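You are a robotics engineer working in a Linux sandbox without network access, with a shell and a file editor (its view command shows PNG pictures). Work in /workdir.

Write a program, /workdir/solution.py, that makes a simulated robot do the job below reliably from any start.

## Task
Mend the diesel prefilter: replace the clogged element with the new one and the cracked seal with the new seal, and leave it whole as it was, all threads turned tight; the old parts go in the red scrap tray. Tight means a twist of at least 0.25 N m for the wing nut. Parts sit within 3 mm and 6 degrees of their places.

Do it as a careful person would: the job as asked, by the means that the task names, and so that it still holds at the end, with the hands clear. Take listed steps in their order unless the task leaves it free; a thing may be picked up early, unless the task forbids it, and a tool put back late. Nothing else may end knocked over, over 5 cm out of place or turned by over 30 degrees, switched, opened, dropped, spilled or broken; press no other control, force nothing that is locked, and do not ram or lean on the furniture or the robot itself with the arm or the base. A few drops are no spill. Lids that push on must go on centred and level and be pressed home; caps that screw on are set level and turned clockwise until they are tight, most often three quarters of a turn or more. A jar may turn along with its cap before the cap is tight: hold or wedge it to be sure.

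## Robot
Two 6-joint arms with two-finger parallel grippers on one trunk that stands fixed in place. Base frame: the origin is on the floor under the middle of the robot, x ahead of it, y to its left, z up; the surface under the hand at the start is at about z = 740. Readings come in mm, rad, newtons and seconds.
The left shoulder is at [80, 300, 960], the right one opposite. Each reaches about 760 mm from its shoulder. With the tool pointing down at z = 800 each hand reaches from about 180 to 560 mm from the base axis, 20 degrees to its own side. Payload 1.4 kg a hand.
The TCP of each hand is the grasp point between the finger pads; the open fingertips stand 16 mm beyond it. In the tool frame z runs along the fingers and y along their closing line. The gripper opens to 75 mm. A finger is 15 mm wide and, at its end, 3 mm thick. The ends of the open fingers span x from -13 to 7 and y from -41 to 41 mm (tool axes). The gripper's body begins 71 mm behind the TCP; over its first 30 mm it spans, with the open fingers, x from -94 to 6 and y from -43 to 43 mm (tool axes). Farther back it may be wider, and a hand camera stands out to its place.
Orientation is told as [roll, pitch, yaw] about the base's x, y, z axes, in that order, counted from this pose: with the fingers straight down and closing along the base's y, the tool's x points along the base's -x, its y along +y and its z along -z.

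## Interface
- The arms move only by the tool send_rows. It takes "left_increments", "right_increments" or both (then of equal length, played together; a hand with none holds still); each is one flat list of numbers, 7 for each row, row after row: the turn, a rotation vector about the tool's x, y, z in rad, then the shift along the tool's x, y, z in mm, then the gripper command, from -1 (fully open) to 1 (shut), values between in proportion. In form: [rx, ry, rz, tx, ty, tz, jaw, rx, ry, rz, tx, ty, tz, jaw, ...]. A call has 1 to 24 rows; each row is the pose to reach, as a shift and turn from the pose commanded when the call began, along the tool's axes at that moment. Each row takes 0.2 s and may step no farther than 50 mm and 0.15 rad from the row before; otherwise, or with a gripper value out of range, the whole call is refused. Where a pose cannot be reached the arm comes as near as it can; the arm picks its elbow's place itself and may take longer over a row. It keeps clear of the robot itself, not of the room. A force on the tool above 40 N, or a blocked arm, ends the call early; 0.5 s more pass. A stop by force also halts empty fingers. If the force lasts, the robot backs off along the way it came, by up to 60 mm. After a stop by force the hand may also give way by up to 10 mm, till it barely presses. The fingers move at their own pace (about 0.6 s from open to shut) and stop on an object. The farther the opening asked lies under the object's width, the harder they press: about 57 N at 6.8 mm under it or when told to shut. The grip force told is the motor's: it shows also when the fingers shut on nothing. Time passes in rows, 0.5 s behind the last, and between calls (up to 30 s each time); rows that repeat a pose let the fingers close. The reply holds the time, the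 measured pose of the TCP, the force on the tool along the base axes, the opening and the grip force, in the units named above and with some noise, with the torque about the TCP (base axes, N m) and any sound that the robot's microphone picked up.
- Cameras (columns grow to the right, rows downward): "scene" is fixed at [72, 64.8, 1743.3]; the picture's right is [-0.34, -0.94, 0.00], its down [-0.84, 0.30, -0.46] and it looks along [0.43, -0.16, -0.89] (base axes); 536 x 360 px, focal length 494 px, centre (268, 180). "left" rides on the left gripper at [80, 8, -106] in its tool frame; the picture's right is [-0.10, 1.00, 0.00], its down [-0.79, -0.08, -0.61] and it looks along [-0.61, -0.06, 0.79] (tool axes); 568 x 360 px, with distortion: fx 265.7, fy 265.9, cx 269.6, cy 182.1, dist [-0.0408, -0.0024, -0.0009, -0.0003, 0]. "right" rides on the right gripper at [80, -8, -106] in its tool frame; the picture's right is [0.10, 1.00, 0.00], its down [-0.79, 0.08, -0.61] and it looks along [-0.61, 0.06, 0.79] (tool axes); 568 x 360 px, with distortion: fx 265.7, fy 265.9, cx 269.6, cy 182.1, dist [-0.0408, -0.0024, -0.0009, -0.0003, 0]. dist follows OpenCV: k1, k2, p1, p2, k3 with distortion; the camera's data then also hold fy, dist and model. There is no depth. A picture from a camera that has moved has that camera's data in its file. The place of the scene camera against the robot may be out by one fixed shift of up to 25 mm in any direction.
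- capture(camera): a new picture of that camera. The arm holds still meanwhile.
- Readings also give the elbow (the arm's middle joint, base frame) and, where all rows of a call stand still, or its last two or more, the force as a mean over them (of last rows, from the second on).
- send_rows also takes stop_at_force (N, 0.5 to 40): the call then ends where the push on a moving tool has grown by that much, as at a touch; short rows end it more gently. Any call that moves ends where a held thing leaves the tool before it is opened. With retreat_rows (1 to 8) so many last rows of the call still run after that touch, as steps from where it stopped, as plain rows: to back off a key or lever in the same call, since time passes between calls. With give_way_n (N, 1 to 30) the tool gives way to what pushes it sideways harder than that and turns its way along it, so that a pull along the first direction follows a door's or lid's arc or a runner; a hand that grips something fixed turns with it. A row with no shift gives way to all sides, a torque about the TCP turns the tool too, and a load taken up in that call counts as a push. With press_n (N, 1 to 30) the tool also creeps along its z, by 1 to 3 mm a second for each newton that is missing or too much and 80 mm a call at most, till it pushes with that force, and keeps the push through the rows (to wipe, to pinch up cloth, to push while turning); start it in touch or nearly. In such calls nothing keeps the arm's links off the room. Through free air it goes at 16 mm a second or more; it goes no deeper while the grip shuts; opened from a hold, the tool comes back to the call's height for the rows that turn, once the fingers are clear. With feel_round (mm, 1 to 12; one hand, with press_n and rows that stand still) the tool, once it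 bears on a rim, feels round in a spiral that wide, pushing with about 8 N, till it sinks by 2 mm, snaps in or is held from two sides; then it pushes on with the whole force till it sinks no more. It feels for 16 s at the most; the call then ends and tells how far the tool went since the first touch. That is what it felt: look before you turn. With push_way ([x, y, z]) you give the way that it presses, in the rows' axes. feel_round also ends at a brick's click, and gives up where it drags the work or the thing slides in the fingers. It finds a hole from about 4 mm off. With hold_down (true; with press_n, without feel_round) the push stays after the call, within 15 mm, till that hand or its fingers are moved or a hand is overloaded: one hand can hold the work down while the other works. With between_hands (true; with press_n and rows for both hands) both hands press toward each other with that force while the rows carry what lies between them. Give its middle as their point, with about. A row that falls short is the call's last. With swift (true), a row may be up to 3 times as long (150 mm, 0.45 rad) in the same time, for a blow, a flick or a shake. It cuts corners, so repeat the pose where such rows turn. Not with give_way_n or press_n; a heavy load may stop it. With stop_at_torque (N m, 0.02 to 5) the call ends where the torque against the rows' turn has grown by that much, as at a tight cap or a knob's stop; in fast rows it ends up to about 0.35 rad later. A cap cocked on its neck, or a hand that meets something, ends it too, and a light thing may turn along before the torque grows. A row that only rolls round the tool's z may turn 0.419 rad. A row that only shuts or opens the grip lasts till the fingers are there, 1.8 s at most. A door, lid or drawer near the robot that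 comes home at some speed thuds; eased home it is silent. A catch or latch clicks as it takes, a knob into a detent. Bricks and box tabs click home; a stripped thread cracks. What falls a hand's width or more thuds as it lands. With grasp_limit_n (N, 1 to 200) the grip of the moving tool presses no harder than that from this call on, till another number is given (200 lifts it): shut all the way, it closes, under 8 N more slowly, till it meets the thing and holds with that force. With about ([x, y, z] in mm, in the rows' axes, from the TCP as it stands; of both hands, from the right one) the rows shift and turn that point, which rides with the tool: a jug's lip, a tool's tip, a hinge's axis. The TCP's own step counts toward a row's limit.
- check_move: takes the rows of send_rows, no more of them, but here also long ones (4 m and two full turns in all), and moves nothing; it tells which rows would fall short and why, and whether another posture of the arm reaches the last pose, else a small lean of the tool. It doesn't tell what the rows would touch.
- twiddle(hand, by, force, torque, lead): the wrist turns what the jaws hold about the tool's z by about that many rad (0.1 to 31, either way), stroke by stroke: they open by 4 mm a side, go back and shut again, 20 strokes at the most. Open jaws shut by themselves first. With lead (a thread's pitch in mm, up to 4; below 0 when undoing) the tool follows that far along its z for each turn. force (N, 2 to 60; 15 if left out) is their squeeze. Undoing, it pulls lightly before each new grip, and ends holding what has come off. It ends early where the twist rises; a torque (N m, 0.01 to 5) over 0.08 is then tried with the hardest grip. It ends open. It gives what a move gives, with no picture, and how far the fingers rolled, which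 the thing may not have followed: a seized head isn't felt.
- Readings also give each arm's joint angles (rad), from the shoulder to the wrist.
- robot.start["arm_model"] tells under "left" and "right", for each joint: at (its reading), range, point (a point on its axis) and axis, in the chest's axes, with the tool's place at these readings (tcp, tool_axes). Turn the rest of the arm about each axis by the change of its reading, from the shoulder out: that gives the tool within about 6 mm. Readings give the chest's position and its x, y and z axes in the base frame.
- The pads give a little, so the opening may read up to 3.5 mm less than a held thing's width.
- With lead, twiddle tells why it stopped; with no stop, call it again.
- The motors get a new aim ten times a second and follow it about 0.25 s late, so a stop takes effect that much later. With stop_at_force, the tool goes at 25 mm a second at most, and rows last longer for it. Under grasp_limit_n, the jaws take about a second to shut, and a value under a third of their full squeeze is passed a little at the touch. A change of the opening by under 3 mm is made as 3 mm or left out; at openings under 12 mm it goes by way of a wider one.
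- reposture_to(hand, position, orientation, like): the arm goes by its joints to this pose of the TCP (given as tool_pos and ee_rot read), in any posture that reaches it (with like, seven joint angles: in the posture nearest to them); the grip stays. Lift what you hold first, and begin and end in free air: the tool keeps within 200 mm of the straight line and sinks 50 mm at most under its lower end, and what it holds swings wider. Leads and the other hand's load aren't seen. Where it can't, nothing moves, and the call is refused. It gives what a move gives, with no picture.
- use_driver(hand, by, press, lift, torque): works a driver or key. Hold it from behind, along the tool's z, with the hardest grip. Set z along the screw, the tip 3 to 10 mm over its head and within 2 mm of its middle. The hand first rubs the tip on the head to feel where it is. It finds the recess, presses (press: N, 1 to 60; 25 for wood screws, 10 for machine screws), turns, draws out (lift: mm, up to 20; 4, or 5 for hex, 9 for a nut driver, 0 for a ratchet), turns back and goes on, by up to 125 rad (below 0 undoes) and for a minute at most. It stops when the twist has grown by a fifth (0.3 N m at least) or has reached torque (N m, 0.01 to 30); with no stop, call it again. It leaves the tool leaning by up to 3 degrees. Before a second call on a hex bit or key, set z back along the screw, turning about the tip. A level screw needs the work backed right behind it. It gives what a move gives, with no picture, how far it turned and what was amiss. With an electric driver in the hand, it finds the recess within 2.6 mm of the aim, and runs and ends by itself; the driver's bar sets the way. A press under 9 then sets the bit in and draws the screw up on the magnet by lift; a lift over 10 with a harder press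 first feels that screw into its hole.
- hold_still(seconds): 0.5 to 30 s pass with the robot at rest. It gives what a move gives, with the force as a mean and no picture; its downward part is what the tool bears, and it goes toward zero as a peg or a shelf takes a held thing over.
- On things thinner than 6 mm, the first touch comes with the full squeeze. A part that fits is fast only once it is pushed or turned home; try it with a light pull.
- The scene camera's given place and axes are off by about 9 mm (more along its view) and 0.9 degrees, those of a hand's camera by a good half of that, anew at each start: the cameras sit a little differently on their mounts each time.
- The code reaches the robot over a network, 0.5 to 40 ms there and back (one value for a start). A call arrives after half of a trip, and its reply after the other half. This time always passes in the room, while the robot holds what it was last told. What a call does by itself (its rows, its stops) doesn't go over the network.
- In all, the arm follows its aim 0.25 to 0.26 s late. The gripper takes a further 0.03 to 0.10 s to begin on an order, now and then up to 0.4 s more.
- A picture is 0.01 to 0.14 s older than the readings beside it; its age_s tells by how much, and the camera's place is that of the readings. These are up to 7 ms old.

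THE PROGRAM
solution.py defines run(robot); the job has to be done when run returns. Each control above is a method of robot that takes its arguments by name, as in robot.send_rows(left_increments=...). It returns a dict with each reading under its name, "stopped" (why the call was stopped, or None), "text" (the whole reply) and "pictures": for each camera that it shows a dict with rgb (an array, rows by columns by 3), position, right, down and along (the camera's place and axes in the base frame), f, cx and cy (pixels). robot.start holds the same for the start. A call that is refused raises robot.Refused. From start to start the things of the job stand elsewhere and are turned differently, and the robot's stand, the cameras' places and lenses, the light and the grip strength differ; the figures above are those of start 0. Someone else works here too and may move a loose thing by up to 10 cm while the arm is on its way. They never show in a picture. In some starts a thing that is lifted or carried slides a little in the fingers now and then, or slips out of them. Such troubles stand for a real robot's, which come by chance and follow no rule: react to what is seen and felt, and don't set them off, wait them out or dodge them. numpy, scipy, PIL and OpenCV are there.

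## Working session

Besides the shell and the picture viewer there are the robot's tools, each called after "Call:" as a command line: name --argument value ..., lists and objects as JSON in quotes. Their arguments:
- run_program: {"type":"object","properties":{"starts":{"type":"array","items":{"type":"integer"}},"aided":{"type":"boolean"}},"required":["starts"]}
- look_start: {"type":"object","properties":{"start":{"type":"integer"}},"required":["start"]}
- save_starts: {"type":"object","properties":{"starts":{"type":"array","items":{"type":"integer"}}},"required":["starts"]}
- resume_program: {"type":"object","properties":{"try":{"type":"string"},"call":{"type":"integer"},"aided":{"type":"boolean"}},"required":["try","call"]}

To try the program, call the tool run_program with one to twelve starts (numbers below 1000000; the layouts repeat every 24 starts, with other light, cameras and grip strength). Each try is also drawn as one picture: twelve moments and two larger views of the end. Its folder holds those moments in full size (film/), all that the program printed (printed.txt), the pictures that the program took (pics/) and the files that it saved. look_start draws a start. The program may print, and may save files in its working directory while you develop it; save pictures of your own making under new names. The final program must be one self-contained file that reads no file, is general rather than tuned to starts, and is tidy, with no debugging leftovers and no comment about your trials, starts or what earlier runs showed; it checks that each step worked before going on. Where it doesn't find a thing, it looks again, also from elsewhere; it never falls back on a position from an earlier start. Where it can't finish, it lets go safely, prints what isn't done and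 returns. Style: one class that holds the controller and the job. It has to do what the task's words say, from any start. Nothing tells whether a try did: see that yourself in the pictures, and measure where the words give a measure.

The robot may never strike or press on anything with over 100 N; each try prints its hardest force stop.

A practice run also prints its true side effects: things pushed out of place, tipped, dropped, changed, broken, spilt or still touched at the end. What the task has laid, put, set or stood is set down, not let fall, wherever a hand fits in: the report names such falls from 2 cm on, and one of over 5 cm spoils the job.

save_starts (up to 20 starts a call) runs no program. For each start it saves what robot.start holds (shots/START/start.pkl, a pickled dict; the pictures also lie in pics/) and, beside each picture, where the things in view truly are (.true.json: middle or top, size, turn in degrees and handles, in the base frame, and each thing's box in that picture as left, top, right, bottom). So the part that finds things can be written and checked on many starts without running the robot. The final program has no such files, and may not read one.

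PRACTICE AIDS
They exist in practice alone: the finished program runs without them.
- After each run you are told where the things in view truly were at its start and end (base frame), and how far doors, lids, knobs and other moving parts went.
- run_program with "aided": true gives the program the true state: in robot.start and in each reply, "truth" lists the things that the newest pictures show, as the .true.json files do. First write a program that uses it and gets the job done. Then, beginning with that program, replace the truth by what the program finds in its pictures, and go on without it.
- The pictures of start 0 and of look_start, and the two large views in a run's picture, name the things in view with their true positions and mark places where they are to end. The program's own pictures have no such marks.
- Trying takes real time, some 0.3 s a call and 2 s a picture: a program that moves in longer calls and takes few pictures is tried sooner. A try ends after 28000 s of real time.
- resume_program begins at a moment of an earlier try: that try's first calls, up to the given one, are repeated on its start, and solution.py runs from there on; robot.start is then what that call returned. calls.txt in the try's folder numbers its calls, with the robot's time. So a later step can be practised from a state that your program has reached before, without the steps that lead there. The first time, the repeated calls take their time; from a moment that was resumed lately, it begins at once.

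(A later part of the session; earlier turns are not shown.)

```bash
cd /workdir && cat src/50_plan.py
```

```text
    # ------------------------------------------------------------ planning

    def clearance(self, arm, joints, balls, but=(), worth=1.0):
        """For each set of joint angles: how far balls on the tool stay from everything known."""
        centres, radii = balls[:, :3], balls[:, 3]
        points = carry(self.true_pose(arm, arm.errors, joints + arm.slack, arm.play), centres)
        straight = self.true_pose(arm, arm.errors, joints * (1, 1, 1, 1, 0, 0), arm.play)
        points[:, :1] = carry(straight, arm.wrist - 70 * X)
        x, y, z = np.moveaxis(carry(self.forward(arm, joints), centres), -1, 0)
        from_body = np.min([np.hypot(np.maximum(x - BEAM_FRONT, 0), np.maximum(z - BEAM_TOP, 0)) - 20,
                            np.hypot(x - arm.shoulder[0], y - arm.shoulder[1]) - 68, x - MAST,
                            arm.side * y + OTHER_ARM], axis=0)
        free = np.minimum(points[..., 2] - BENCH - radii, 3 * (from_body - radii) / worth)
        for name, pose in self.things.items():
            if name not in but:
                low, high = SHAPES[name].bounds
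                local = (points - pose[:3, 3]) @ pose[:3, :3]
                beyond = np.maximum(low - local, local - high).max(-1) - radii
                near = beyond * worth < np.minimum((free * worth).min(1, keepdims=True), 80)
                apart = distance(SHAPES[name], local[near]) - np.broadcast_to(radii, near.shape)[near]
                free[near] = np.minimum(free[near], apart)
        return (free * worth).min(1)

    def strain(self, arm, ways, width, but=(), margin=2.0):
        """The cost of each way (a row of tool poses): infinite if out of reach or blocked.

        At work on a part the fingertips are placed most exactly, so their room is worth more.
        """
        joints, room = self.solve(arm, ways)
        room, cost, balls = room.min(1), np.full(len(ways), np.inf), gripper_balls(width)
        worth = np.interp(balls[:, 2], (-55, -14, 12), (1, 2, 5)) if but else 1.0
        for chunk in np.array_split(np.flatnonzero(room > 0.06), len(ways) // 200 + 1):
            if len(chunk):
                free = self.clearance(arm, joints[chunk].reshape(-1, 6), balls, but, worth)
                free = free.reshape(len(chunk), -1).min(1) - margin
                cost[chunk] = np.where(free > 0, 20 / (np.abs(free) + 2) + 0.2 / room[chunk], np.inf)
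        return cost + self.whim(len(cost))

    def whim(self, count=None):
        """A random cost that grows with each setback, so that a retry goes another way."""
        return self.setbacks * self.random.random(count)

    def within_reach(self, arm, poses):
        """The pose(s), leaning outward by as little as the arm needs to get there."""
        pivots = shifted(poses[..., :3, 3])
        axes = np.cross(unit((poses[..., :3, 3] - arm.shoulder) * (1, 1, 0)), Z)
        leaning = pivots @ turned(axes, np.arange(0, 0.5, 0.01)) @ np.linalg.inv(pivots) @ poses
        least = np.minimum(self.solve(arm, leaning)[1], 0.05).argmax(0)
        return np.take_along_axis(leaning, np.asarray(least)[None, ..., None, None], 0)[0]

    def way_out(self, places, tools):
        """Tool poses from a part's place upward, till the part is free of the stud or the bench."""
        over_stud = np.linalg.norm((places - self.things["head"])[..., :2, 3], axis=-1) < 20
        lift = np.where(over_stud, BENCH + STUD_TOP + 14 - places[..., 2, 3], 45)
        return shifted(np.multiply.outer(np.multiply.outer(lift, [0, 0.15, 0.4, 0.7, 1]), Z)) @ tools[..., None, :, :]

    def best_stance(self, arm, name, tool, width, places, costs):
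        """The cheapest of these places for a part, with the tool so on it, and its cost."""
        tools = places @ tool
        costs = costs + 3 * np.maximum(np.abs(tools[:, 2, 1]) - abs(tool[2, 1]), 0)
        best = np.inf, None
        for chunk in np.array_split(np.argsort(costs), len(costs) // 100 + 1):
            if costs[chunk[0]] + 1 < best[0]:
                ways = self.way_out(places[chunk], tools[chunk])
                cost = costs[chunk] + self.strain(arm, ways, width, [name], 0 if arm.load else 2)
                if cost.min() < best[0]:
                    best = cost.min(), places[chunk[cost.argmin()]]
        return best

    def spins(self, name, grip):
        """The poses that all mean the same place of a part, and their costs with this grip.

        A ring is best taken where it is highest, and upright only where it lies on something.
        """
        spins = SPINS if name != "nut" else SPINS[[0, 12] + self.fallen(name) * [1, 11, 13, 23]]
        poses = self.things[name] @ turned(Z, spins)
        if name not in RINGS:
            return poses, np.zeros(len(poses))
        under = carry(poses, grid([1 - SEAL_RADIUS], [-9, 9], [-4]))
        height = under[..., 2].mean(1)
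        free = np.min([under[..., 2].ravel() - BENCH] + [
            distance(SHAPES[other], carry(np.linalg.inv(pose), under.reshape(-1, 3)))
            for other, pose in self.things.items() if other != name], axis=0)
        backed = (free.reshape(-1, 2) < 0).all(1)
        off_stud = np.hypot(*(poses @ WALL - self.things["head"])[:, :2, 3].T) > 22
        return poses, np.where((backed == grip.backed) & off_stud, (height.max() - height) / 2, np.inf)

    def plan(self, name, where, places, costs):
        """The arm, grip and spin with which a part is best brought to one of these places."""
        best = SimpleNamespace(cost=np.inf)
        for grip, arm in product(GRIPS[name], self.fit_arms()):
            cost = grip.cost + arm.at_home + self.whim()
            if grip.makeshift and not self.fallen(name):
                cost += 30 if where == "bench" and not self.on_stud(name) else np.inf
            if cost < best.cost:
                taking, start = self.best_stance(arm, name, grip.tool, grip.gape, *self.spins(name, grip))
                cost += taking
            if cost < best.cost:
                cost += self.best_stance(arm, name, grip.tool, grip.gape, places, costs)[0]
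            if cost < best.cost:
                best = SimpleNamespace(cost=cost, arm=arm, grip=grip, start=start)
        return best if np.isfinite(best.cost) else None

    @staticmethod
    def stances(name, points, costs, tilts=(0,)):
        """The poses of a part put down on these points, at each spin and tilt, and their costs."""
        shape, tipped = SHAPES[name], turned(Y, np.array(tilts))
        lowest = carry(tipped, shape.shell)[..., 2].min(1, keepdims=True)
        tipped = shifted(carry(tipped, shape.middle)[:, 0] * (-1, -1, 0) - lowest * Z) @ tipped
        poses = shifted(points)[:, None, None] @ turned(Z, SPINS)[:, None] @ tipped
        costs = np.reshape(costs, (-1, 1, 1)) + 4 * np.abs(tilts)
        return poses.reshape(-1, 4, 4), np.broadcast_to(costs, poses.shape[:3]).ravel()

    def nearest_arm(self, point):
        return min(self.fit_arms(), key=lambda arm: np.hypot(*(point - arm.shoulder)[:2]))

    @staticmethod
    def stretch(arm, points):
        """The cost of working at points that lie very near to an arm's shoulder or far from it."""
        out = np.linalg.norm((points - arm.shoulder)[:, :2], axis=1)
        return (np.maximum(np.abs(out - 360) - 80, 0) / 25) ** 2

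    def parking(self, name, source, onward, roomy=False):
        """Free places on the bench between two points, with room for a hand, and their costs.

        Roomy ones, for standing a fallen part up, lie farther from things and from each other.
        """
        points = grid(np.arange(240, 600, 15), np.arange(-480, 481, 15), [BENCH])
        cost = (np.linalg.norm(points - source, axis=1) + np.linalg.norm(points - onward, axis=1)) / 300
        cost += (np.maximum(300 + 40 * roomy - points[:, 0], 0) / 40) ** 2
        cost += self.stretch(self.nearest_arm(onward), points) + self.whim(len(cost))
        radius, _, height = SHAPES[name].bounds[1]
        for other, pose in self.things.items():
            if other != name:
                free = distance(SHAPES[other], carry(np.linalg.inv(pose), points + 5 * Z)) - radius
                wanted = 35 + 45 * roomy + 0.7 * min(max(height, SHAPES[other].bounds[1][2]), 92)
                cost += np.where(free > 25, (np.maximum(wanted - free, 0) / 25) ** 2, np.inf)
        bare = np.max([self.likeness(view, BARE_BENCH, shifted(points)) for view in self.surveys], axis=0)
        cost += 6 * np.maximum(0.7 - bare, 0)
        places, costs = [], []
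        for arm in [self.holder(name)] if self.holder(name) else self.fit_arms():
            own = cost + self.stretch(arm, points) + 4 * (arm is not self.nearest_arm(source))
            for _ in range(6):
                places.append(points[own.argmin()])
                costs.append(own.min())
                own[np.linalg.norm(points - places[-1], axis=1) < 40 + 30 * roomy] = np.inf
        return np.array(places), np.array(costs)

    def shoving(self, name):
        """The arm and the tool's way that best push a part toward free ground, or None."""
        middle, shell = self.middle(name), carry(self.things[name], SHAPES[name].shell)
        places, costs = self.parking(name, middle, middle)
        toward = bearing(places[costs.argmin()] - middle)
        headings, tilts = grid(SPINS, [-0.45, -0.2, 0.1, 0.4]).T[:, :, None]
        choices = [(np.inf, None)]
        for arm, aside in product(self.fit_arms(), (0, 0.5, -0.5, 1, -1)):
            along = turned(Z, toward + aside)[:3, 0]
            behind = middle - along * (((middle - shell) @ along).max() + 14)
            tips = behind + np.outer([0, 0, 25, 50, 50], along) + np.outer([50, 2, 2, 2, 50], Z)
            ways = tool_pose(tips, headings, tilts) @ shifted([3, 0, -16])
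            cost = self.strain(arm, ways, FORK, [name], 8) + 4 * abs(aside)
            choices.append((cost.min(), (arm, ways[cost.argmin()])))
        return min(choices, key=lambda choice: choice[0])[1]

    def tray_places(self, name):
        """Free places in the tray, and their costs."""
        local = grid([-18, 0, 18], [-48, -24, 0, 24, 48], [TRAY_FLOOR])
        points = carry(self.things["tray"], local) * (1, 1, 0) + (BENCH + local) * Z
        cost = np.abs(local[:, 0]) / 60
        if name not in RINGS:
            cost += (48 - np.abs(local[:, 1])) / 30
        for other in set(GRIPS) & set(self.things) - {name}:
            apart = np.linalg.norm((points - self.middle(other))[:, :2], axis=1)
            cost += np.where(apart > 62, 120 / (apart + 60), np.inf)
        return points, cost

    def destinations(self, name, source, goal, fallen, gaps=(0,)):
        """Where a part may go, best first: its goal, or the bench, ever less upright.

        If it has to stay on its side, it is laid so that a hand can best stand it up next.
        Where the fingers would meet the bench first, one of the gaps may be left under it.
        """
        if goal == "stud" and not fallen:
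            yield goal, self.stances(name, carry(self.things["head"], GATES[name][1] * Z), 0)
        tilts = (0.15, 0.3, 0.45, 0.8) if name in RINGS else (0,)
        if goal == "tray":
            yield goal, self.stances(name, *self.tray_places(name), tilts + fallen * (1.57, -1.57))
        points, costs = self.parking(name, source, self.middle("tray" if goal == "tray" else "head"), fallen)
        parking = np.vstack([points + up * Z for up in gaps]), np.hstack([costs + 3 * up for up in gaps])
        yield "bench", self.stances(name, *parking, tilts)
        for tilt in (*np.linspace(0, SHAPES[name].steady, 4)[1:], 1.57, 1.9):
            poses, costs = self.stances(name, *parking, (tilt, -tilt))
            if tilt > 1:
                ways = tool_pose(carry(poses, SHAPES[name].middle) + 8 * Z,
                                 np.add.outer(bearing(poses[:, :3, 2]), [-0.15, 0.15]), -0.45)
                taking = [self.strain(arm, ways, 58, [name]) for arm in self.fit_arms()]
                costs = costs + np.minimum(3 * np.min(taking, axis=0), 30)
            yield "bench", (poses, costs)

    def raised(self, arm, pose, balls, height):
        """Joint angles from a pose up to where all the balls are this high, drawn in if need be."""
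        rise = BENCH + height - (carry(pose, balls[:, :3])[:, 2] - np.maximum(balls[:, 3], 0)).min()
        inward = unit((arm.shoulder - pose[:3, 3]) * (1, 1, 0))
        path = []
        for up in np.linspace(0, rise, int(max(rise, 0) / 40) + 2)[1:] if rise > 3 else []:
            joints, room = self.solve(arm, shifted(up * Z + np.outer(np.arange(0, 240, 15), inward)) @ pose)
            path.append(np.clip(joints[np.argmax(np.minimum(room, 0.06))],
                                arm.limits[0] + 0.05, arm.limits[1] - 0.05))
        return path

    def route(self, arm, goal, width):
        """Rows of joint angles to a pose, over the top of things and slowly near them."""
        balls = gripper_balls(width)
        if arm.load:
            shell = carry(arm.hold, SHAPES[arm.load].shell)
            balls = np.r_[balls, np.c_[shell, np.zeros(len(shell))]]
        start, end, routes = self.goal_tool(arm), self.solve(arm, goal)[0], []
        between = frame((arm.goal[0] + end[0]) / 2 * Z, arm.shoulder) @ tool_pose([370, 0, 30], 0, 0.2)
        for first, second, arch in [(0, 0, 0), *product((110, 190), (110, 190), [0]), (220, 220, None),
                                    *product((0, 110, 190), (0, 110, 190), (0.15, 0.35))]:
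            if arch and len(routes) > 1:
                break
            up = [arm.goal, *self.raised(arm, start, balls, first)]
            down = [*self.raised(arm, goal, balls, second)[::-1], end]
            middle = self.solve(arm, between)[0] if arch is None else (up[-1] + down[0]) / 2 - arch * np.eye(6)[1]
            path = np.vstack([arm.goal, self.paced(arm, np.array([*up[1:], middle, *down]), 7, 0.04)])
            poses = self.true_pose(arm, arm.errors, path, arm.play)
            free = self.clearance(arm, path, balls)
            moves = np.diff(carry(poses, balls[::8, :3]), axis=0)
            lowest = carry(poses, balls[:, :3])[..., 2].min(1) - BENCH
            pace = np.clip(10 + 0.2 * free[1:], 10, np.where(lowest[1:] > 180, 40, 24))
            time = np.maximum(np.linalg.norm(moves, axis=2).max(1) / pace,
                              np.linalg.norm(gap(poses[:-1], poses[1:])[:, 3:], axis=1) / 0.115)
            sideways = np.linalg.norm(moves[..., :2], axis=2).max(1)
            cost = (time @ (1 + (np.maximum(25 - free[1:], 0) / 5) ** 2)
                    + sideways @ (lowest[1:] < 100) / 3)
            if free.min() > min(4, free[0] - 2, free[-1] - 2):
                routes.append((cost, path, time))
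        if not routes:
            raise Setback("there is no free way for the hand")
        return self.rows_by_time(*min(routes, key=lambda route: route[0])[1:])

    def travel(self, arm, goal, width=None):
        """Bring the tool to a pose through free air, with the other arm out of the way."""
        for other in self.arms:
            if other is not arm:
                self.go_home(other)
        width = arm.width if width is None or arm.load else width
        self.follow_route(arm, goal, width)

    def follow_route(self, arm, goal, width):
        self.trim(arm)
        arm.at_home, arm.trimmed = False, np.zeros(6)
        self.insist(self.send(arm, self.route(arm, goal, max(width, self.opening(arm))), width))

    def go_home(self, arm):
        if not arm.at_home:
            home = tool_pose([270, arm.side * 440, BENCH + 260], arm.side * 0.3, 0.2)
            self.follow_route(arm, home, arm.width)
            arm.at_home = True

    @staticmethod
    def insist(stopped):
        if stopped:
            raise Setback(f"a move was stopped: {stopped}")
```

```bash
cd /workdir && cat src/70_job.py src/90_run.py
```

```text
    # ------------------------------------------------------------ the job

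    def fit_arms(self):
        """The arms that are calibrated well enough to work with."""
        return [arm for arm in self.arms if len(arm.sightings) >= 5]

    def find_filter(self, arm):
        """Look over the bench from high up until the filter's head is in view."""
        for x, y, heading, tilt in ((280, 180, -0.6, 0.2), (300, 250, 0.1, 0.2), (280, 100, -0.9, 0.35)):
            place = [x, arm.side * y, BENCH + 320] - 10 * self.whim(3)
            self.travel(arm, tool_pose(place, arm.side * heading, tilt), OPEN)
            self.jaws(arm, OPEN, 1)
            view = self.look(arm)
            self.sight_fingers(view)
            fit = self.best(self.search(view, "head"))
            if fit and fit.count > 80:
                if "head" not in self.things:
                    self.things["head"] = frame(bearing(fit.pose[:3, 0]) * Z, [*fit.pose[:2, 3], BENCH])
                    self.things.update({name: self.seat(name) for name in SEATS if "new" not in name})
                if self.sight_head(view, ("head", "bowl"), fit.pose):
                    return view
        return None

    def calibrate_on_filter(self, arm):
        """Look at the filter from several sides, to learn this arm's errors."""
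        head, views = self.things["head"][:3, 3], []
        leans, nearer = np.r_[np.arange(0, 0.6, 0.1), [0.6] * 6], np.r_[[0] * 6, range(0, 150, 25)]
        drawn_in = frame(np.outer(leans, -Y), np.outer(nearer, -X)) @ shifted(np.outer(60 * leans, Z))
        for heading, tilt, back, up in ((0, 0.4, 50, 180), (0, 0.75, 100, 130), (1, 0.35, 30, 150),
                                        (1.6, 0, -10, 130), (0, 0.15, 0, 130), (-1, 0.35, 30, 150),
                                        (-1.6, 0, -10, 130)):
            poses = (frame(bearing(head - arm.shoulder) * Z, head + 80 * Z) @ drawn_in
                     @ turned(Z, heading) @ tool_pose([-back, 0, up], 0, tilt))
            usable = np.isfinite(self.strain(arm, poses[:, None], OPEN, margin=15))
            if usable.any():
                self.travel(arm, poses[usable.argmax()])
                self.jaws(arm, OPEN, 1)
                views.append(self.look(arm))
                self.sight_fingers(views[-1])
                self.sight_head(views[-1], ("head", "bowl"))
        return views

    def survey(self):
        """Find the filter, calibrate both arms on it, and find the other things."""
        for arm in self.arms[::-1]:
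            view = arm not in self.fit_arms() and self.find_filter(arm)
            if view:
                views = [view] + self.calibrate_on_filter(arm)
                if arm in self.fit_arms():
                    self.surveys += views[:2]
        if len(self.fit_arms()) < (2 if self.setbacks < 4 else 1):
            raise Setback("a hand's camera does not find the filter")
        self.last_seen = self.middle("head")
        self.spot(self.surveys, "leaflet")
        for name in ("tray", "new element", "new seal"):
            if not self.spot(self.surveys, name):
                self.locate(name)

    def sight_nut(self, arm):
        """Look down on the nut on the stud. Returns the heading across its wings, and its height."""
        head = self.things["head"][:3, 3]
        for side in (0, 0.9, -0.9):
            above = tool_pose(head + 208 * Z, self.outward(arm) + side, 0.3)
            self.travel(arm, self.within_reach(arm, above), OPEN)
            if self.measure_on_stud(self.look_round(arm), "nut") and self.arrived("nut", "stud"):
                nut = self.things["nut"]
                return bearing(nut[:3, 0]), np.clip(nut[2, 3] - BENCH, SEATS["nut"], NUT_FREE)
        raise Setback("the nut is not on the stud")

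    def outward(self, arm):
        return bearing(self.middle("head") - arm.shoulder)

    def on_nut(self, arm, heading, foot):
        """The tool's pose with the tips of the nut's wings between the pads."""
        tool = tool_pose(self.things["head"][:3, 3] + (foot + 20.5) * Z, heading, 0.2)
        return self.within_reach(arm, tool) @ shifted(3 * X)

    def straddle_nut(self, arm, heading, foot):
        self.travel(arm, self.on_nut(arm, heading, foot + 32), NUT_GAPE)
        self.insist(self.glide(arm, self.on_nut(arm, heading, foot), 10))
        self.settle(arm, self.on_nut(arm, heading, foot), 0.7)

    def swing(self, arm, start, end, foot, rows, **options):
        """Turn the tool about the stud. Returns why it was stopped, or None."""
        headings = np.linspace(start, end, rows + 1)[1:]
        return self.send(arm, self.solve(arm, self.on_nut(arm, headings, foot))[0], **options)

    def regrip_nut(self, arm, start, end, foot, width):
        """Let go of the nut, swing back and take its tips again. Returns whether they are held."""
        headings = np.r_[start, np.linspace(start, end, 10), end, end, end]
        stopped = self.send(arm, self.solve(arm, self.on_nut(arm, headings, foot))[0],
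                            [NUT_GAPE] * 12 + [width] * 2, swift=True)
        return not stopped and self.holds_nut(arm)

    def holds_nut(self, arm):
        return abs(self.opening(arm) - NUT_SPAN) < 1.8

    def leave_nut(self, arm):
        self.jaws(arm, NUT_GAPE)
        self.glide(arm, self.within_reach(arm, shifted(34 * Z) @ self.tool(arm)))

    def take_off_nut(self):
        """Undo the nut, looking at it afresh every few strokes, and put it aside."""
        arm = self.nearest_arm(self.middle("head"))
        if self.setbacks and not self.holder("nut"):
            self.locate("nut")
        for _ in range(8):
            if self.holder("nut") or not self.arrived("nut", "stud"):
                return self.transfer("nut", "bench")
            self.unscrew(arm, *self.sight_nut(arm))
        raise Setback("the nut does not come off")

    def unscrew(self, arm, heading, foot):
        """Give the nut a few half turns, and keep hold of it if it lifts off the stud."""
        end = self.outward(arm) + np.pi / 2
        turn = (end - heading - 0.25) % np.pi + 0.25
        self.straddle_nut(arm, end - turn, foot)
        self.jaws(arm, NUT_SQUEEZE, grasp_limit_n=200)
        for stroke, turn in enumerate([turn] + 4 * [STROKE]):
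            if stroke and not self.regrip_nut(arm, end, end - turn, foot, NUT_SQUEEZE):
                break
            if self.swing(arm, end - turn, end, foot, 12 if stroke else 20, swift=True):
                break
            foot = min(foot + PITCH * turn / (2 * np.pi), NUT_FREE)
            hold = np.linalg.inv(self.tool(arm)) @ frame(end * Z, self.things["head"][:3, 3] + foot * Z)
            if foot > NUT_FREE - 0.8 and self.lifts_off(arm):
                del self.things["nut"]
                arm.load, arm.grip, arm.hold = "nut", GRIPS["nut"][0], hold
                return
        self.leave_nut(arm)

    def lifts_off(self, arm):
        """Pull lightly at the nut, and farther if it follows. Returns whether it has come off."""
        held, goal = self.tool(arm), self.goal_tool(arm)
        for pull, rise in ((12, 2.5), (26, 7)):
            self.glide(arm, self.within_reach(arm, shifted(pull * Z) @ goal), 6)
            if (self.tool(arm) - held)[2, 3] < rise:
                self.glide(arm, goal)
                return False
        return self.holds_nut(arm)

    def screw_on(self):
        """Put the nut on the stud, run it down in half turns and tighten it."""
        self.transfer("nut", "stud")
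        arm, snug = self.nearest_arm(self.middle("head")), False
        end = self.outward(arm) - np.pi / 2
        for _ in range(9):
            heading, foot = self.sight_nut(arm)
            turn = (heading - end - 0.25) % np.pi + 0.25
            self.straddle_nut(arm, end + turn, foot)
            if snug and self.tighten(arm, end + turn, foot):
                return
            snug = not snug and self.run_down(arm, end + turn, end, foot)
        raise Setback("the nut does not get tight")

    def run_down(self, arm, start, end, foot):
        """Give the nut a few half turns, pressing at first. Returns whether it has met the bowl."""
        self.jaws(arm, NUT_PINCH, grasp_limit_n=200)
        stopped = self.swing(arm, start, end, foot - 6 * (foot > NUT_FREE - 2), 24, stop_at_torque=0.15)
        for _ in range(4):
            foot = max(foot - PITCH / 2, SEATS["nut"])
            if stopped or not self.regrip_nut(arm, end, end + STROKE, foot, NUT_PINCH):
                break
            stopped = self.swing(arm, end + STROKE, end, foot, 23, stop_at_torque=0.15)
        self.leave_nut(arm)
        return bool(stopped)

    def tighten(self, arm, heading, foot):
        """Twist the nut home. Returns whether it took the torque and has stayed there."""
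        self.jaws(arm, NUT_SQUEEZE, grasp_limit_n=200)
        torque = float(np.clip(0.0095 * self.read(arm, "finger_force"), 0.38, 0.5))
        stopped = self.swing(arm, heading, heading - 0.55, foot, 22, stop_at_torque=torque) or ""
        reached = bearing(self.tool(arm)[:3, 1]) - np.pi / 2
        self.leave_nut(arm)
        heading, foot = self.sight_nut(arm)
        return "torque" in stopped and wrap(heading - reached, np.pi) < 0.15 and foot < SEATS["nut"] + 3

    def clasping(self, name, side):
        """An arm and its two ways up from a grip across a seal: as it lies, and level in its seat.

        A seal that hangs askew can only be taken by its flanks. Returns None if there is no room.
        """
        seat, ring, spins, tilts = self.seat(name), self.things[name], SPINS, [-0.3]
        if lean(ring) > ASKEW:
            spins, tilts = bearing(ring[:3, 2]) + SPINS[[0, 12]], [-0.3, -0.5, 1.1]
            ring = shifted(self.middle(name) - 3 * Z)
        else:
            ring = frame(unit(np.cross(Z, ring[:3, 2])) * lean(ring), ring[:3, 3])
        places = np.array([ring, shifted(seat[:3, 3])]) @ turned(Z, spins)[:, None]
        choices = [(np.inf, None)]
        for arm, tilt in product(self.fit_arms(), tilts):
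            ways = self.way_out(places, places @ tool_pose(3 * Z, 0, tilt) @ shifted(-7 * Z))
            cost = self.strain(arm, ways.reshape(len(spins), -1, 4, 4), OPEN, [name])
            cost += 3 * wrap(spins - self.outward(arm) - 1.3 * side) ** 2
            cost += 30 * (arm is not self.nearest_arm(self.middle("head")))
            choices.append((cost.min(), (arm, *ways[cost.argmin()])))
        return min(choices, key=lambda choice: choice[0])[1]

    def clasp_seal(self, name, side):
        """Come down round the stud and grip a seal across, where the stud keeps it round.

        Returns the arm and its way up from the pose that holds the seal level in its seat.
        """
        clasping = self.clasping(name, side)
        if not clasping:
            raise Setback(f"the hand has no room round the {name}")
        arm, way, level = clasping
        self.travel(arm, way[-1], OPEN)
        self.settle(arm, way[-1], 3, height=8)
        self.lower(arm, way[0], short=14)
        self.insist(self.glide(arm, way[0], 8))
        self.settle(arm, way[0], 1, height=2.5, tries=3)
        if abs(self.jaws(arm, 0, grasp_limit_n=10 if lean(self.things[name]) > ASKEW else 200) - 56) > 3:
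            self.unclasp(arm, way)
            raise Setback(f"the fingers did not get hold of the {name}")
        return arm, level

    def unclasp(self, arm, way):
        self.jaws(arm, OPEN)
        self.glide(arm, way[-1], 20)

    def seated(self, name, within):
        """Whether a seal, as last seen, lies in its seat all round."""
        off = carry(np.linalg.inv(self.seat(name)) @ self.things[name], circle(SEAL_RADIUS, 0, 8))
        return self.on_stud(name) and off[:, 2].max() < within

    def loosen_seal(self, name, side):
        """Pull a seal up, and leave it lying level and loosely on the spigot.

        One that hangs askew is pressed on the spigot's top, so that it swings level in the fingers.
        """
        ring = self.things[name]
        arm, way = self.clasp_seal(name, side)
        if lean(ring) > ASKEW:
            flat = shifted(13 * Z - 6 * unit(ring[:3, 2] * (1, 1, 0))) @ way[0]
            self.insist(self.glide(arm, shifted(42 * Z) @ self.tool(arm), 10))
            self.settle(arm, shifted(27 * Z) @ flat, 1.5, 7 * Z)
            self.insist(self.send(arm, self.paced(arm, self.bearing_down(arm, flat, 11), 6)))
            self.glide(arm, shifted(6 * Z) @ flat, 10)
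        else:
            for pull in (28, 45, 62, 80):
                self.glide(arm, shifted(pull * Z) @ way[0], 12)
                if (self.tool(arm) - way[0])[2, 3] > max(pull / 2, 16):
                    break
        self.settle(arm, shifted(14.5 * Z) @ way[0], 0.8, 7 * Z, 1.5)
        self.unclasp(arm, way)
        self.locate(name)

    def scrap_old_seal(self):
        """Bring the old seal to lie loose and level, so that it lifts off, and put it in the tray."""
        name = "old seal"
        if not self.holder(name):
            if self.setbacks:
                self.locate(name)
            for side in (1, -1, 1):
                cocked = self.on_stud(name) and lean(self.things[name]) > 0.13 and self.whim() < 2
                if self.seated(name, 8) or cocked and self.clasping(name, side):
                    self.loosen_seal(name, side)
            if self.seated(name, 8):
                raise Setback("the old seal is still in its seat")
        self.transfer(name, "tray")

    def fit_new_seal(self):
        """Lay the new seal on the spigot, level it and push it home, from both sides."""
        self.transfer("new seal", "stud")
        for attempt, side in enumerate((1, -1, 1, -1)):
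            if lean(self.things["new seal"]) > ASKEW:
                self.loosen_seal("new seal", side)
                raise Setback("the new seal hung askew")
            arm, way = self.clasp_seal("new seal", side)
            rise = (self.things["new seal"] - self.seat("new seal"))[2, 3]
            self.glide(arm, shifted((rise + 3 * (rise > 7)) * Z) @ way[0], 8)
            self.send(arm, self.paced(arm, self.bearing_down(arm, way[0], 30 + 2 * attempt), 8))
            self.jaws(arm, 0, 3)
            self.send(arm, self.paced(arm, self.bearing_down(arm, way[0], 1), 20))
            self.unclasp(arm, way)
            self.locate("new seal")
            if self.seated("new seal", 4) and attempt:
                return
        raise Setback("the new seal is not home in its seat")

    def check_scrap(self):
        for name in ("old element", "old seal"):
            self.transfer(name, "tray")

    def clear_away(self):
        """Put down whatever is still held, and take both hands away."""
        for arm in self.arms:
            if arm.load:
                self.transfer(arm.load, "bench")
        for arm in self.arms:
            self.go_home(arm)

    def bail_out(self):
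        """Where no move can be planned: lower the load until it touches, let go of it and rise."""
        for arm in self.arms:
            tool = self.tool(arm)
            if arm.load:
                lowest = carry(tool @ arm.hold, SHAPES[arm.load].shell)[:, 2].min()
                self.glide(arm, shifted((BENCH - lowest) * Z) @ tool, 5, stop_at_force=12)
                arm.load = None
            self.jaws(arm, OPEN)
            rise = max(BENCH + STUD_TOP + 50 - tool[2, 3], 0)
            self.glide(arm, self.within_reach(arm, shifted(rise * Z) @ tool), 12)

    def persist(self, action, *arguments):
        """Do a step, anew after each setback. Returns whether it got done."""
        for self.setbacks in range(8):
            try:
                action(*arguments)
                return True
            except (Setback, self.robot.Refused, np.linalg.LinAlgError) as trouble:
                print(f"Setback: {trouble}")
        return False

    def mend(self):
        steps = [
            ("find the filter and the new parts", self.survey),
            ("take off the wing nut", self.take_off_nut),
            ("take off the bowl", self.transfer, "bowl", "bench"),
            ("take off the collar", self.transfer, "collar", "bench"),
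            ("put the clogged element in the tray", self.transfer, "old element", "tray"),
            ("put the cracked seal in the tray", self.scrap_old_seal),
            ("fit the new seal", self.fit_new_seal),
            ("fit the new element", self.transfer, "new element", "stud"),
            ("put the collar back", self.transfer, "collar", "stud"),
            ("put the bowl back", self.transfer, "bowl", "stud"),
            ("screw the wing nut tight", self.screw_on),
            ("make sure that the old parts are still in the tray", self.check_scrap)]
        while steps and self.persist(*steps[0][1:]):
            del steps[0]
        if not self.persist(self.clear_away):
            self.persist(self.bail_out)
        print("Not done: " + "; ".join(what for what, *_ in steps) if steps else "The filter is mended.")


def run(robot):
    PrefilterMender(robot).mend()
```

```bash
cd /workdir && cat dev/dry.py && cat dev/x2.py && cat dev/p5.py
```

```text
# planning-only dry run: perfect kinematics, vision stubbed
import sys; sys.path.insert(0,'/workdir/dev')
from lg import *
import json
def layout(n):
    T={}
    for f in glob.glob(f'/workdir/shots/{n}/pics/*.true.json'):
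        for t in json.load(open(f))['things']: T[t['name']]=t
    W={k:frame(Z*np.radians(T[v]['yaw']+90),[*T[v]['centre'][:2],T[v]['foot_top_z'][0]]) for k,v in TN.items() if v in T}
    W['head']=shifted([*W['bowl'][:2,3],BENCH]); W.setdefault('tray',shifted(270*Y)@W['head'])
    for k in SEATS:
        if 'new' not in k: W[k]=W['head']@shifted(SEATS[k]*Z)
    return W
class Fake:
    Refused=EOFError
    def __init__(s,n): s.start=pickle.load(open(f'/workdir/shots/{n}/start.pkl','rb')); s.r={k:v for k,v in s.start.items() if k!='pictures'}; s.t=0; s.n=0
    def send_rows(s,**k):
        h='left' if 'left_increments' in k else 'right'; rows=np.reshape(k[h+'_increments'],(-1,7)); arm=s.job.arms[HANDS.index(h)]
        P=frame(np.r_[np.zeros((1,3)),rows[:,:3]],np.r_[np.zeros((1,3)),rows[:,3:6]]); d=np.linalg.norm(gap(P[:-1],P[1:]).reshape(-1,2,3),axis=2).max(0)/(3 if k.get('swift') else 1)
        assert d[0]<=50 and d[1]<=.15,d
        T=arm.aim@P[-1]; s.t+=.2*len(rows)+.5; s.n+=1
        s.r={**s.r,h+'_tool_pos':T[:3,3],h+'_ee_rot':Rotation.from_matrix((T@turned(Y,-np.pi))[:3,:3]).as_euler('xyz'),'stopped':None,'text':''}
        w=(1-rows[-1,6])*OPEN/2; s.r[h+'_opening']=44.8 if round(w) in (38,41) else w if w>1 else s.job.gw
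        if 'stop_at_torque' in k: s.r['stopped']='torque'
        return s.r
class Dry(PrefilterMender):
    def survey(s):
        s.things=dict(s.W); s.last_seen=s.middle('head'); s.surveys=[0]; s.gw=58; s.notes=[]
        for a in s.arms: a.sightings=[0]*5; a.errors=a.errors+s.random.normal(size=30)*ERROR_SIZES*np.r_[np.full(24,.8),np.full(6,.4)]
        for a in s.arms: s.go_home(a)
    def likeness(s,v,p,poses): return np.ones(len(poses))
    def look_round(s,arm): s.jaws(arm,arm.width,1); s.robot.t+=2
    def measure(s,*a): return True
    measure_on_stud=measure_rest=check_load=measure
    def review(s,*a,**k): return True
    def settle(s,arm,goal,*a,**k): s.send(arm,s.paced(arm,s.solve(arm,goal)[0],20)); s.robot.t+=1.4
    def take_off_nut(s): s.things["nut"]=shifted(7*Z)@s.things["nut"]; super().take_off_nut()
    def tighten(s,arm,*a): super().tighten(arm,*a); return True
    def clasp_seal(s,n,*a): s.gw=56; r=super().clasp_seal(n,*a); s.things[n]=s.seat(n)@shifted(10*Z*(n=='old seal')); return r
    def pick(s,name,plan):
        s.gw=plan.grip.width; s.notes.append(f"{name.replace(' ','')[:4]}:{plan.arm.name[0]}{[g is plan.grip for g in GRIPS[name]].index(True)}/{plan.cost:.0f}"); super().pick(name,plan)
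    def send(s,arm,path,*a,**k):
        q=np.atleast_2d(path); room=min((q-arm.limits[0]).min(),(arm.limits[1]-q).min(),q[:,2].min()-.3)
        if room<.02: s.notes.append(f'ROOM{room:.2f}@'+'/'.join(f.name for f in traceback.extract_stack()[-4:-1]))
        return super().send(arm,path,*a,**k)
def one(n,seed=0,move=False):
    W=layout(n); rng=np.random.default_rng(seed*100+n)
    if not {'new seal','new element'}<=set(W): print(n,'incomplete',set(TN)-set(W)); return
    if move:
        k=rng.choice(['new seal','new element'])
        while 1:
            a=rng.uniform(0,7); P=W[k].copy(); P[:2,3]+=rng.uniform(40,100)*np.array([np.cos(a),np.sin(a)]); P[2,3]=BENCH
            if P[0,3]>200 and min(distance(SHAPES[o],carry(np.linalg.inv(Q),P[:3,3]))[0] for o,Q in W.items() if o!=k)>45: break
        W[k]=P; print(k,P[:2,3].round(),end=' ')
    R=Fake(n); j=R.job=Dry(R); j.W=W; j.random=rng; t=time.time(); j.mend(); print(n,f'{R.t:.0f}s {R.n} calls cpu {time.time()-t:.0f}',*dict.fromkeys(j.notes))
if __name__=='__main__':
    for n in eval(sys.argv[1]): one(n,int(sys.argv[2]),len(sys.argv)>3)
def wall_grips(ln):
    return [Grip(WALL @ turned(Y, 0.65 - ln) @ np.linalg.inv(WALL) @ g.tool, g.gape, g.width, g.force, g.cost) for g in by_the_wall() if not g.backed]
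GATES['old seal'] = GATES['new seal']; LIMIT = 14
class X2(Dev):
    def mend(s):
        for st in [(s.survey,), (s.take_off_nut,), (s.transfer, 'bowl', 'bench'), (s.transfer, 'collar', 'bench'), (s.transfer, 'old element', 'tray'), (s.unseat_old_seal,)]: s.persist(*st)
        out = []; n = 'old seal'; rng = np.random.default_rng(int(s.reading['clock'] * 10))
        try:
            for i in range(9):
                v = 'BCD'[i % 3]; GRIPS[n] = wall_grips({'B': .4, 'C': .49, 'D': .57}[v]); s.setbacks = 0
                plan = next(filter(None, (s.plan(n, w, *st) for w, st in s.destinations(n, s.middle(n), 'tray', False))), None)
                t0 = s.robot.truth['cracked seal']; tag = f"{v}{t0['tilt']}>"
                try:
                    if not plan: raise Setback('no plan')
                    s.pick(n, plan); t = s.robot.truth['cracked seal']; out.append(tag + f"{t['tilt']}/{s.opening(plan.arm)}")
                except Setback as e: out.append(tag + str(e)[-26:].replace(' ', '_')[:10])
                GRIPS[n] = wall_grips(.5) + [g for g in by_the_wall() if g.backed]
                if i == 8: break
                s.persist(s.transfer, n, 'stud')
                arm, way = s.clasp_seal(n, 1); s.glide(arm, shifted(22 * Z) @ way[0], 12); a = rng.random() * 7
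                s.settle(arm, shifted(14.5 * Z + (i > 4) * np.array([7 * np.cos(a), 7 * np.sin(a), 8])) @ way[0], 0.8, 7 * Z, 1.5); s.unclasp(arm, way); s.locate(n)
        finally: _print(*out); TRACE.append(' '.join(out))
Dev = X2
# plans for askew rings
from lg import *
import re
for run in sorted(sum([glob.glob(f'/workdir/runs/{p}') for p in sys.argv[1:]],[])):
    R=None; last=None
    for l in open(run+'/trace.txt'):
        m=re.match(r'(\d+) \S+ onstud (\w+ seal) True.* lean (\d+) .*tilt (\d+)',l)
        if m and int(m[3])>18 and m[4]!=last:
            R=R or Run(run.split('/')[-1]); j=R.job(int(m[1])); j.setbacks=1; n=m[2]; last=m[4]
            w,st=next(j.destinations(n,j.middle(n),'tray',False)); p=j.plan(n,w,*st)
            s=f"{run[-3:]}/{m[1]} lean {m[3]} way {np.degrees(bearing(j.things[n][:3,2])):.0f}"
            if p:
                w=(p.start@WALL-j.things['head'])[:3,3]; s+=f" {p.arm.name} grip {[g is p.grip for g in GRIPS[n]].index(True)} cost {p.cost:.1f} r {np.hypot(*w[:2]):.0f} z {w[2]:.0f} toollean {180-np.degrees(lean(p.start@p.grip.tool)):.0f}"
            print(s)
```

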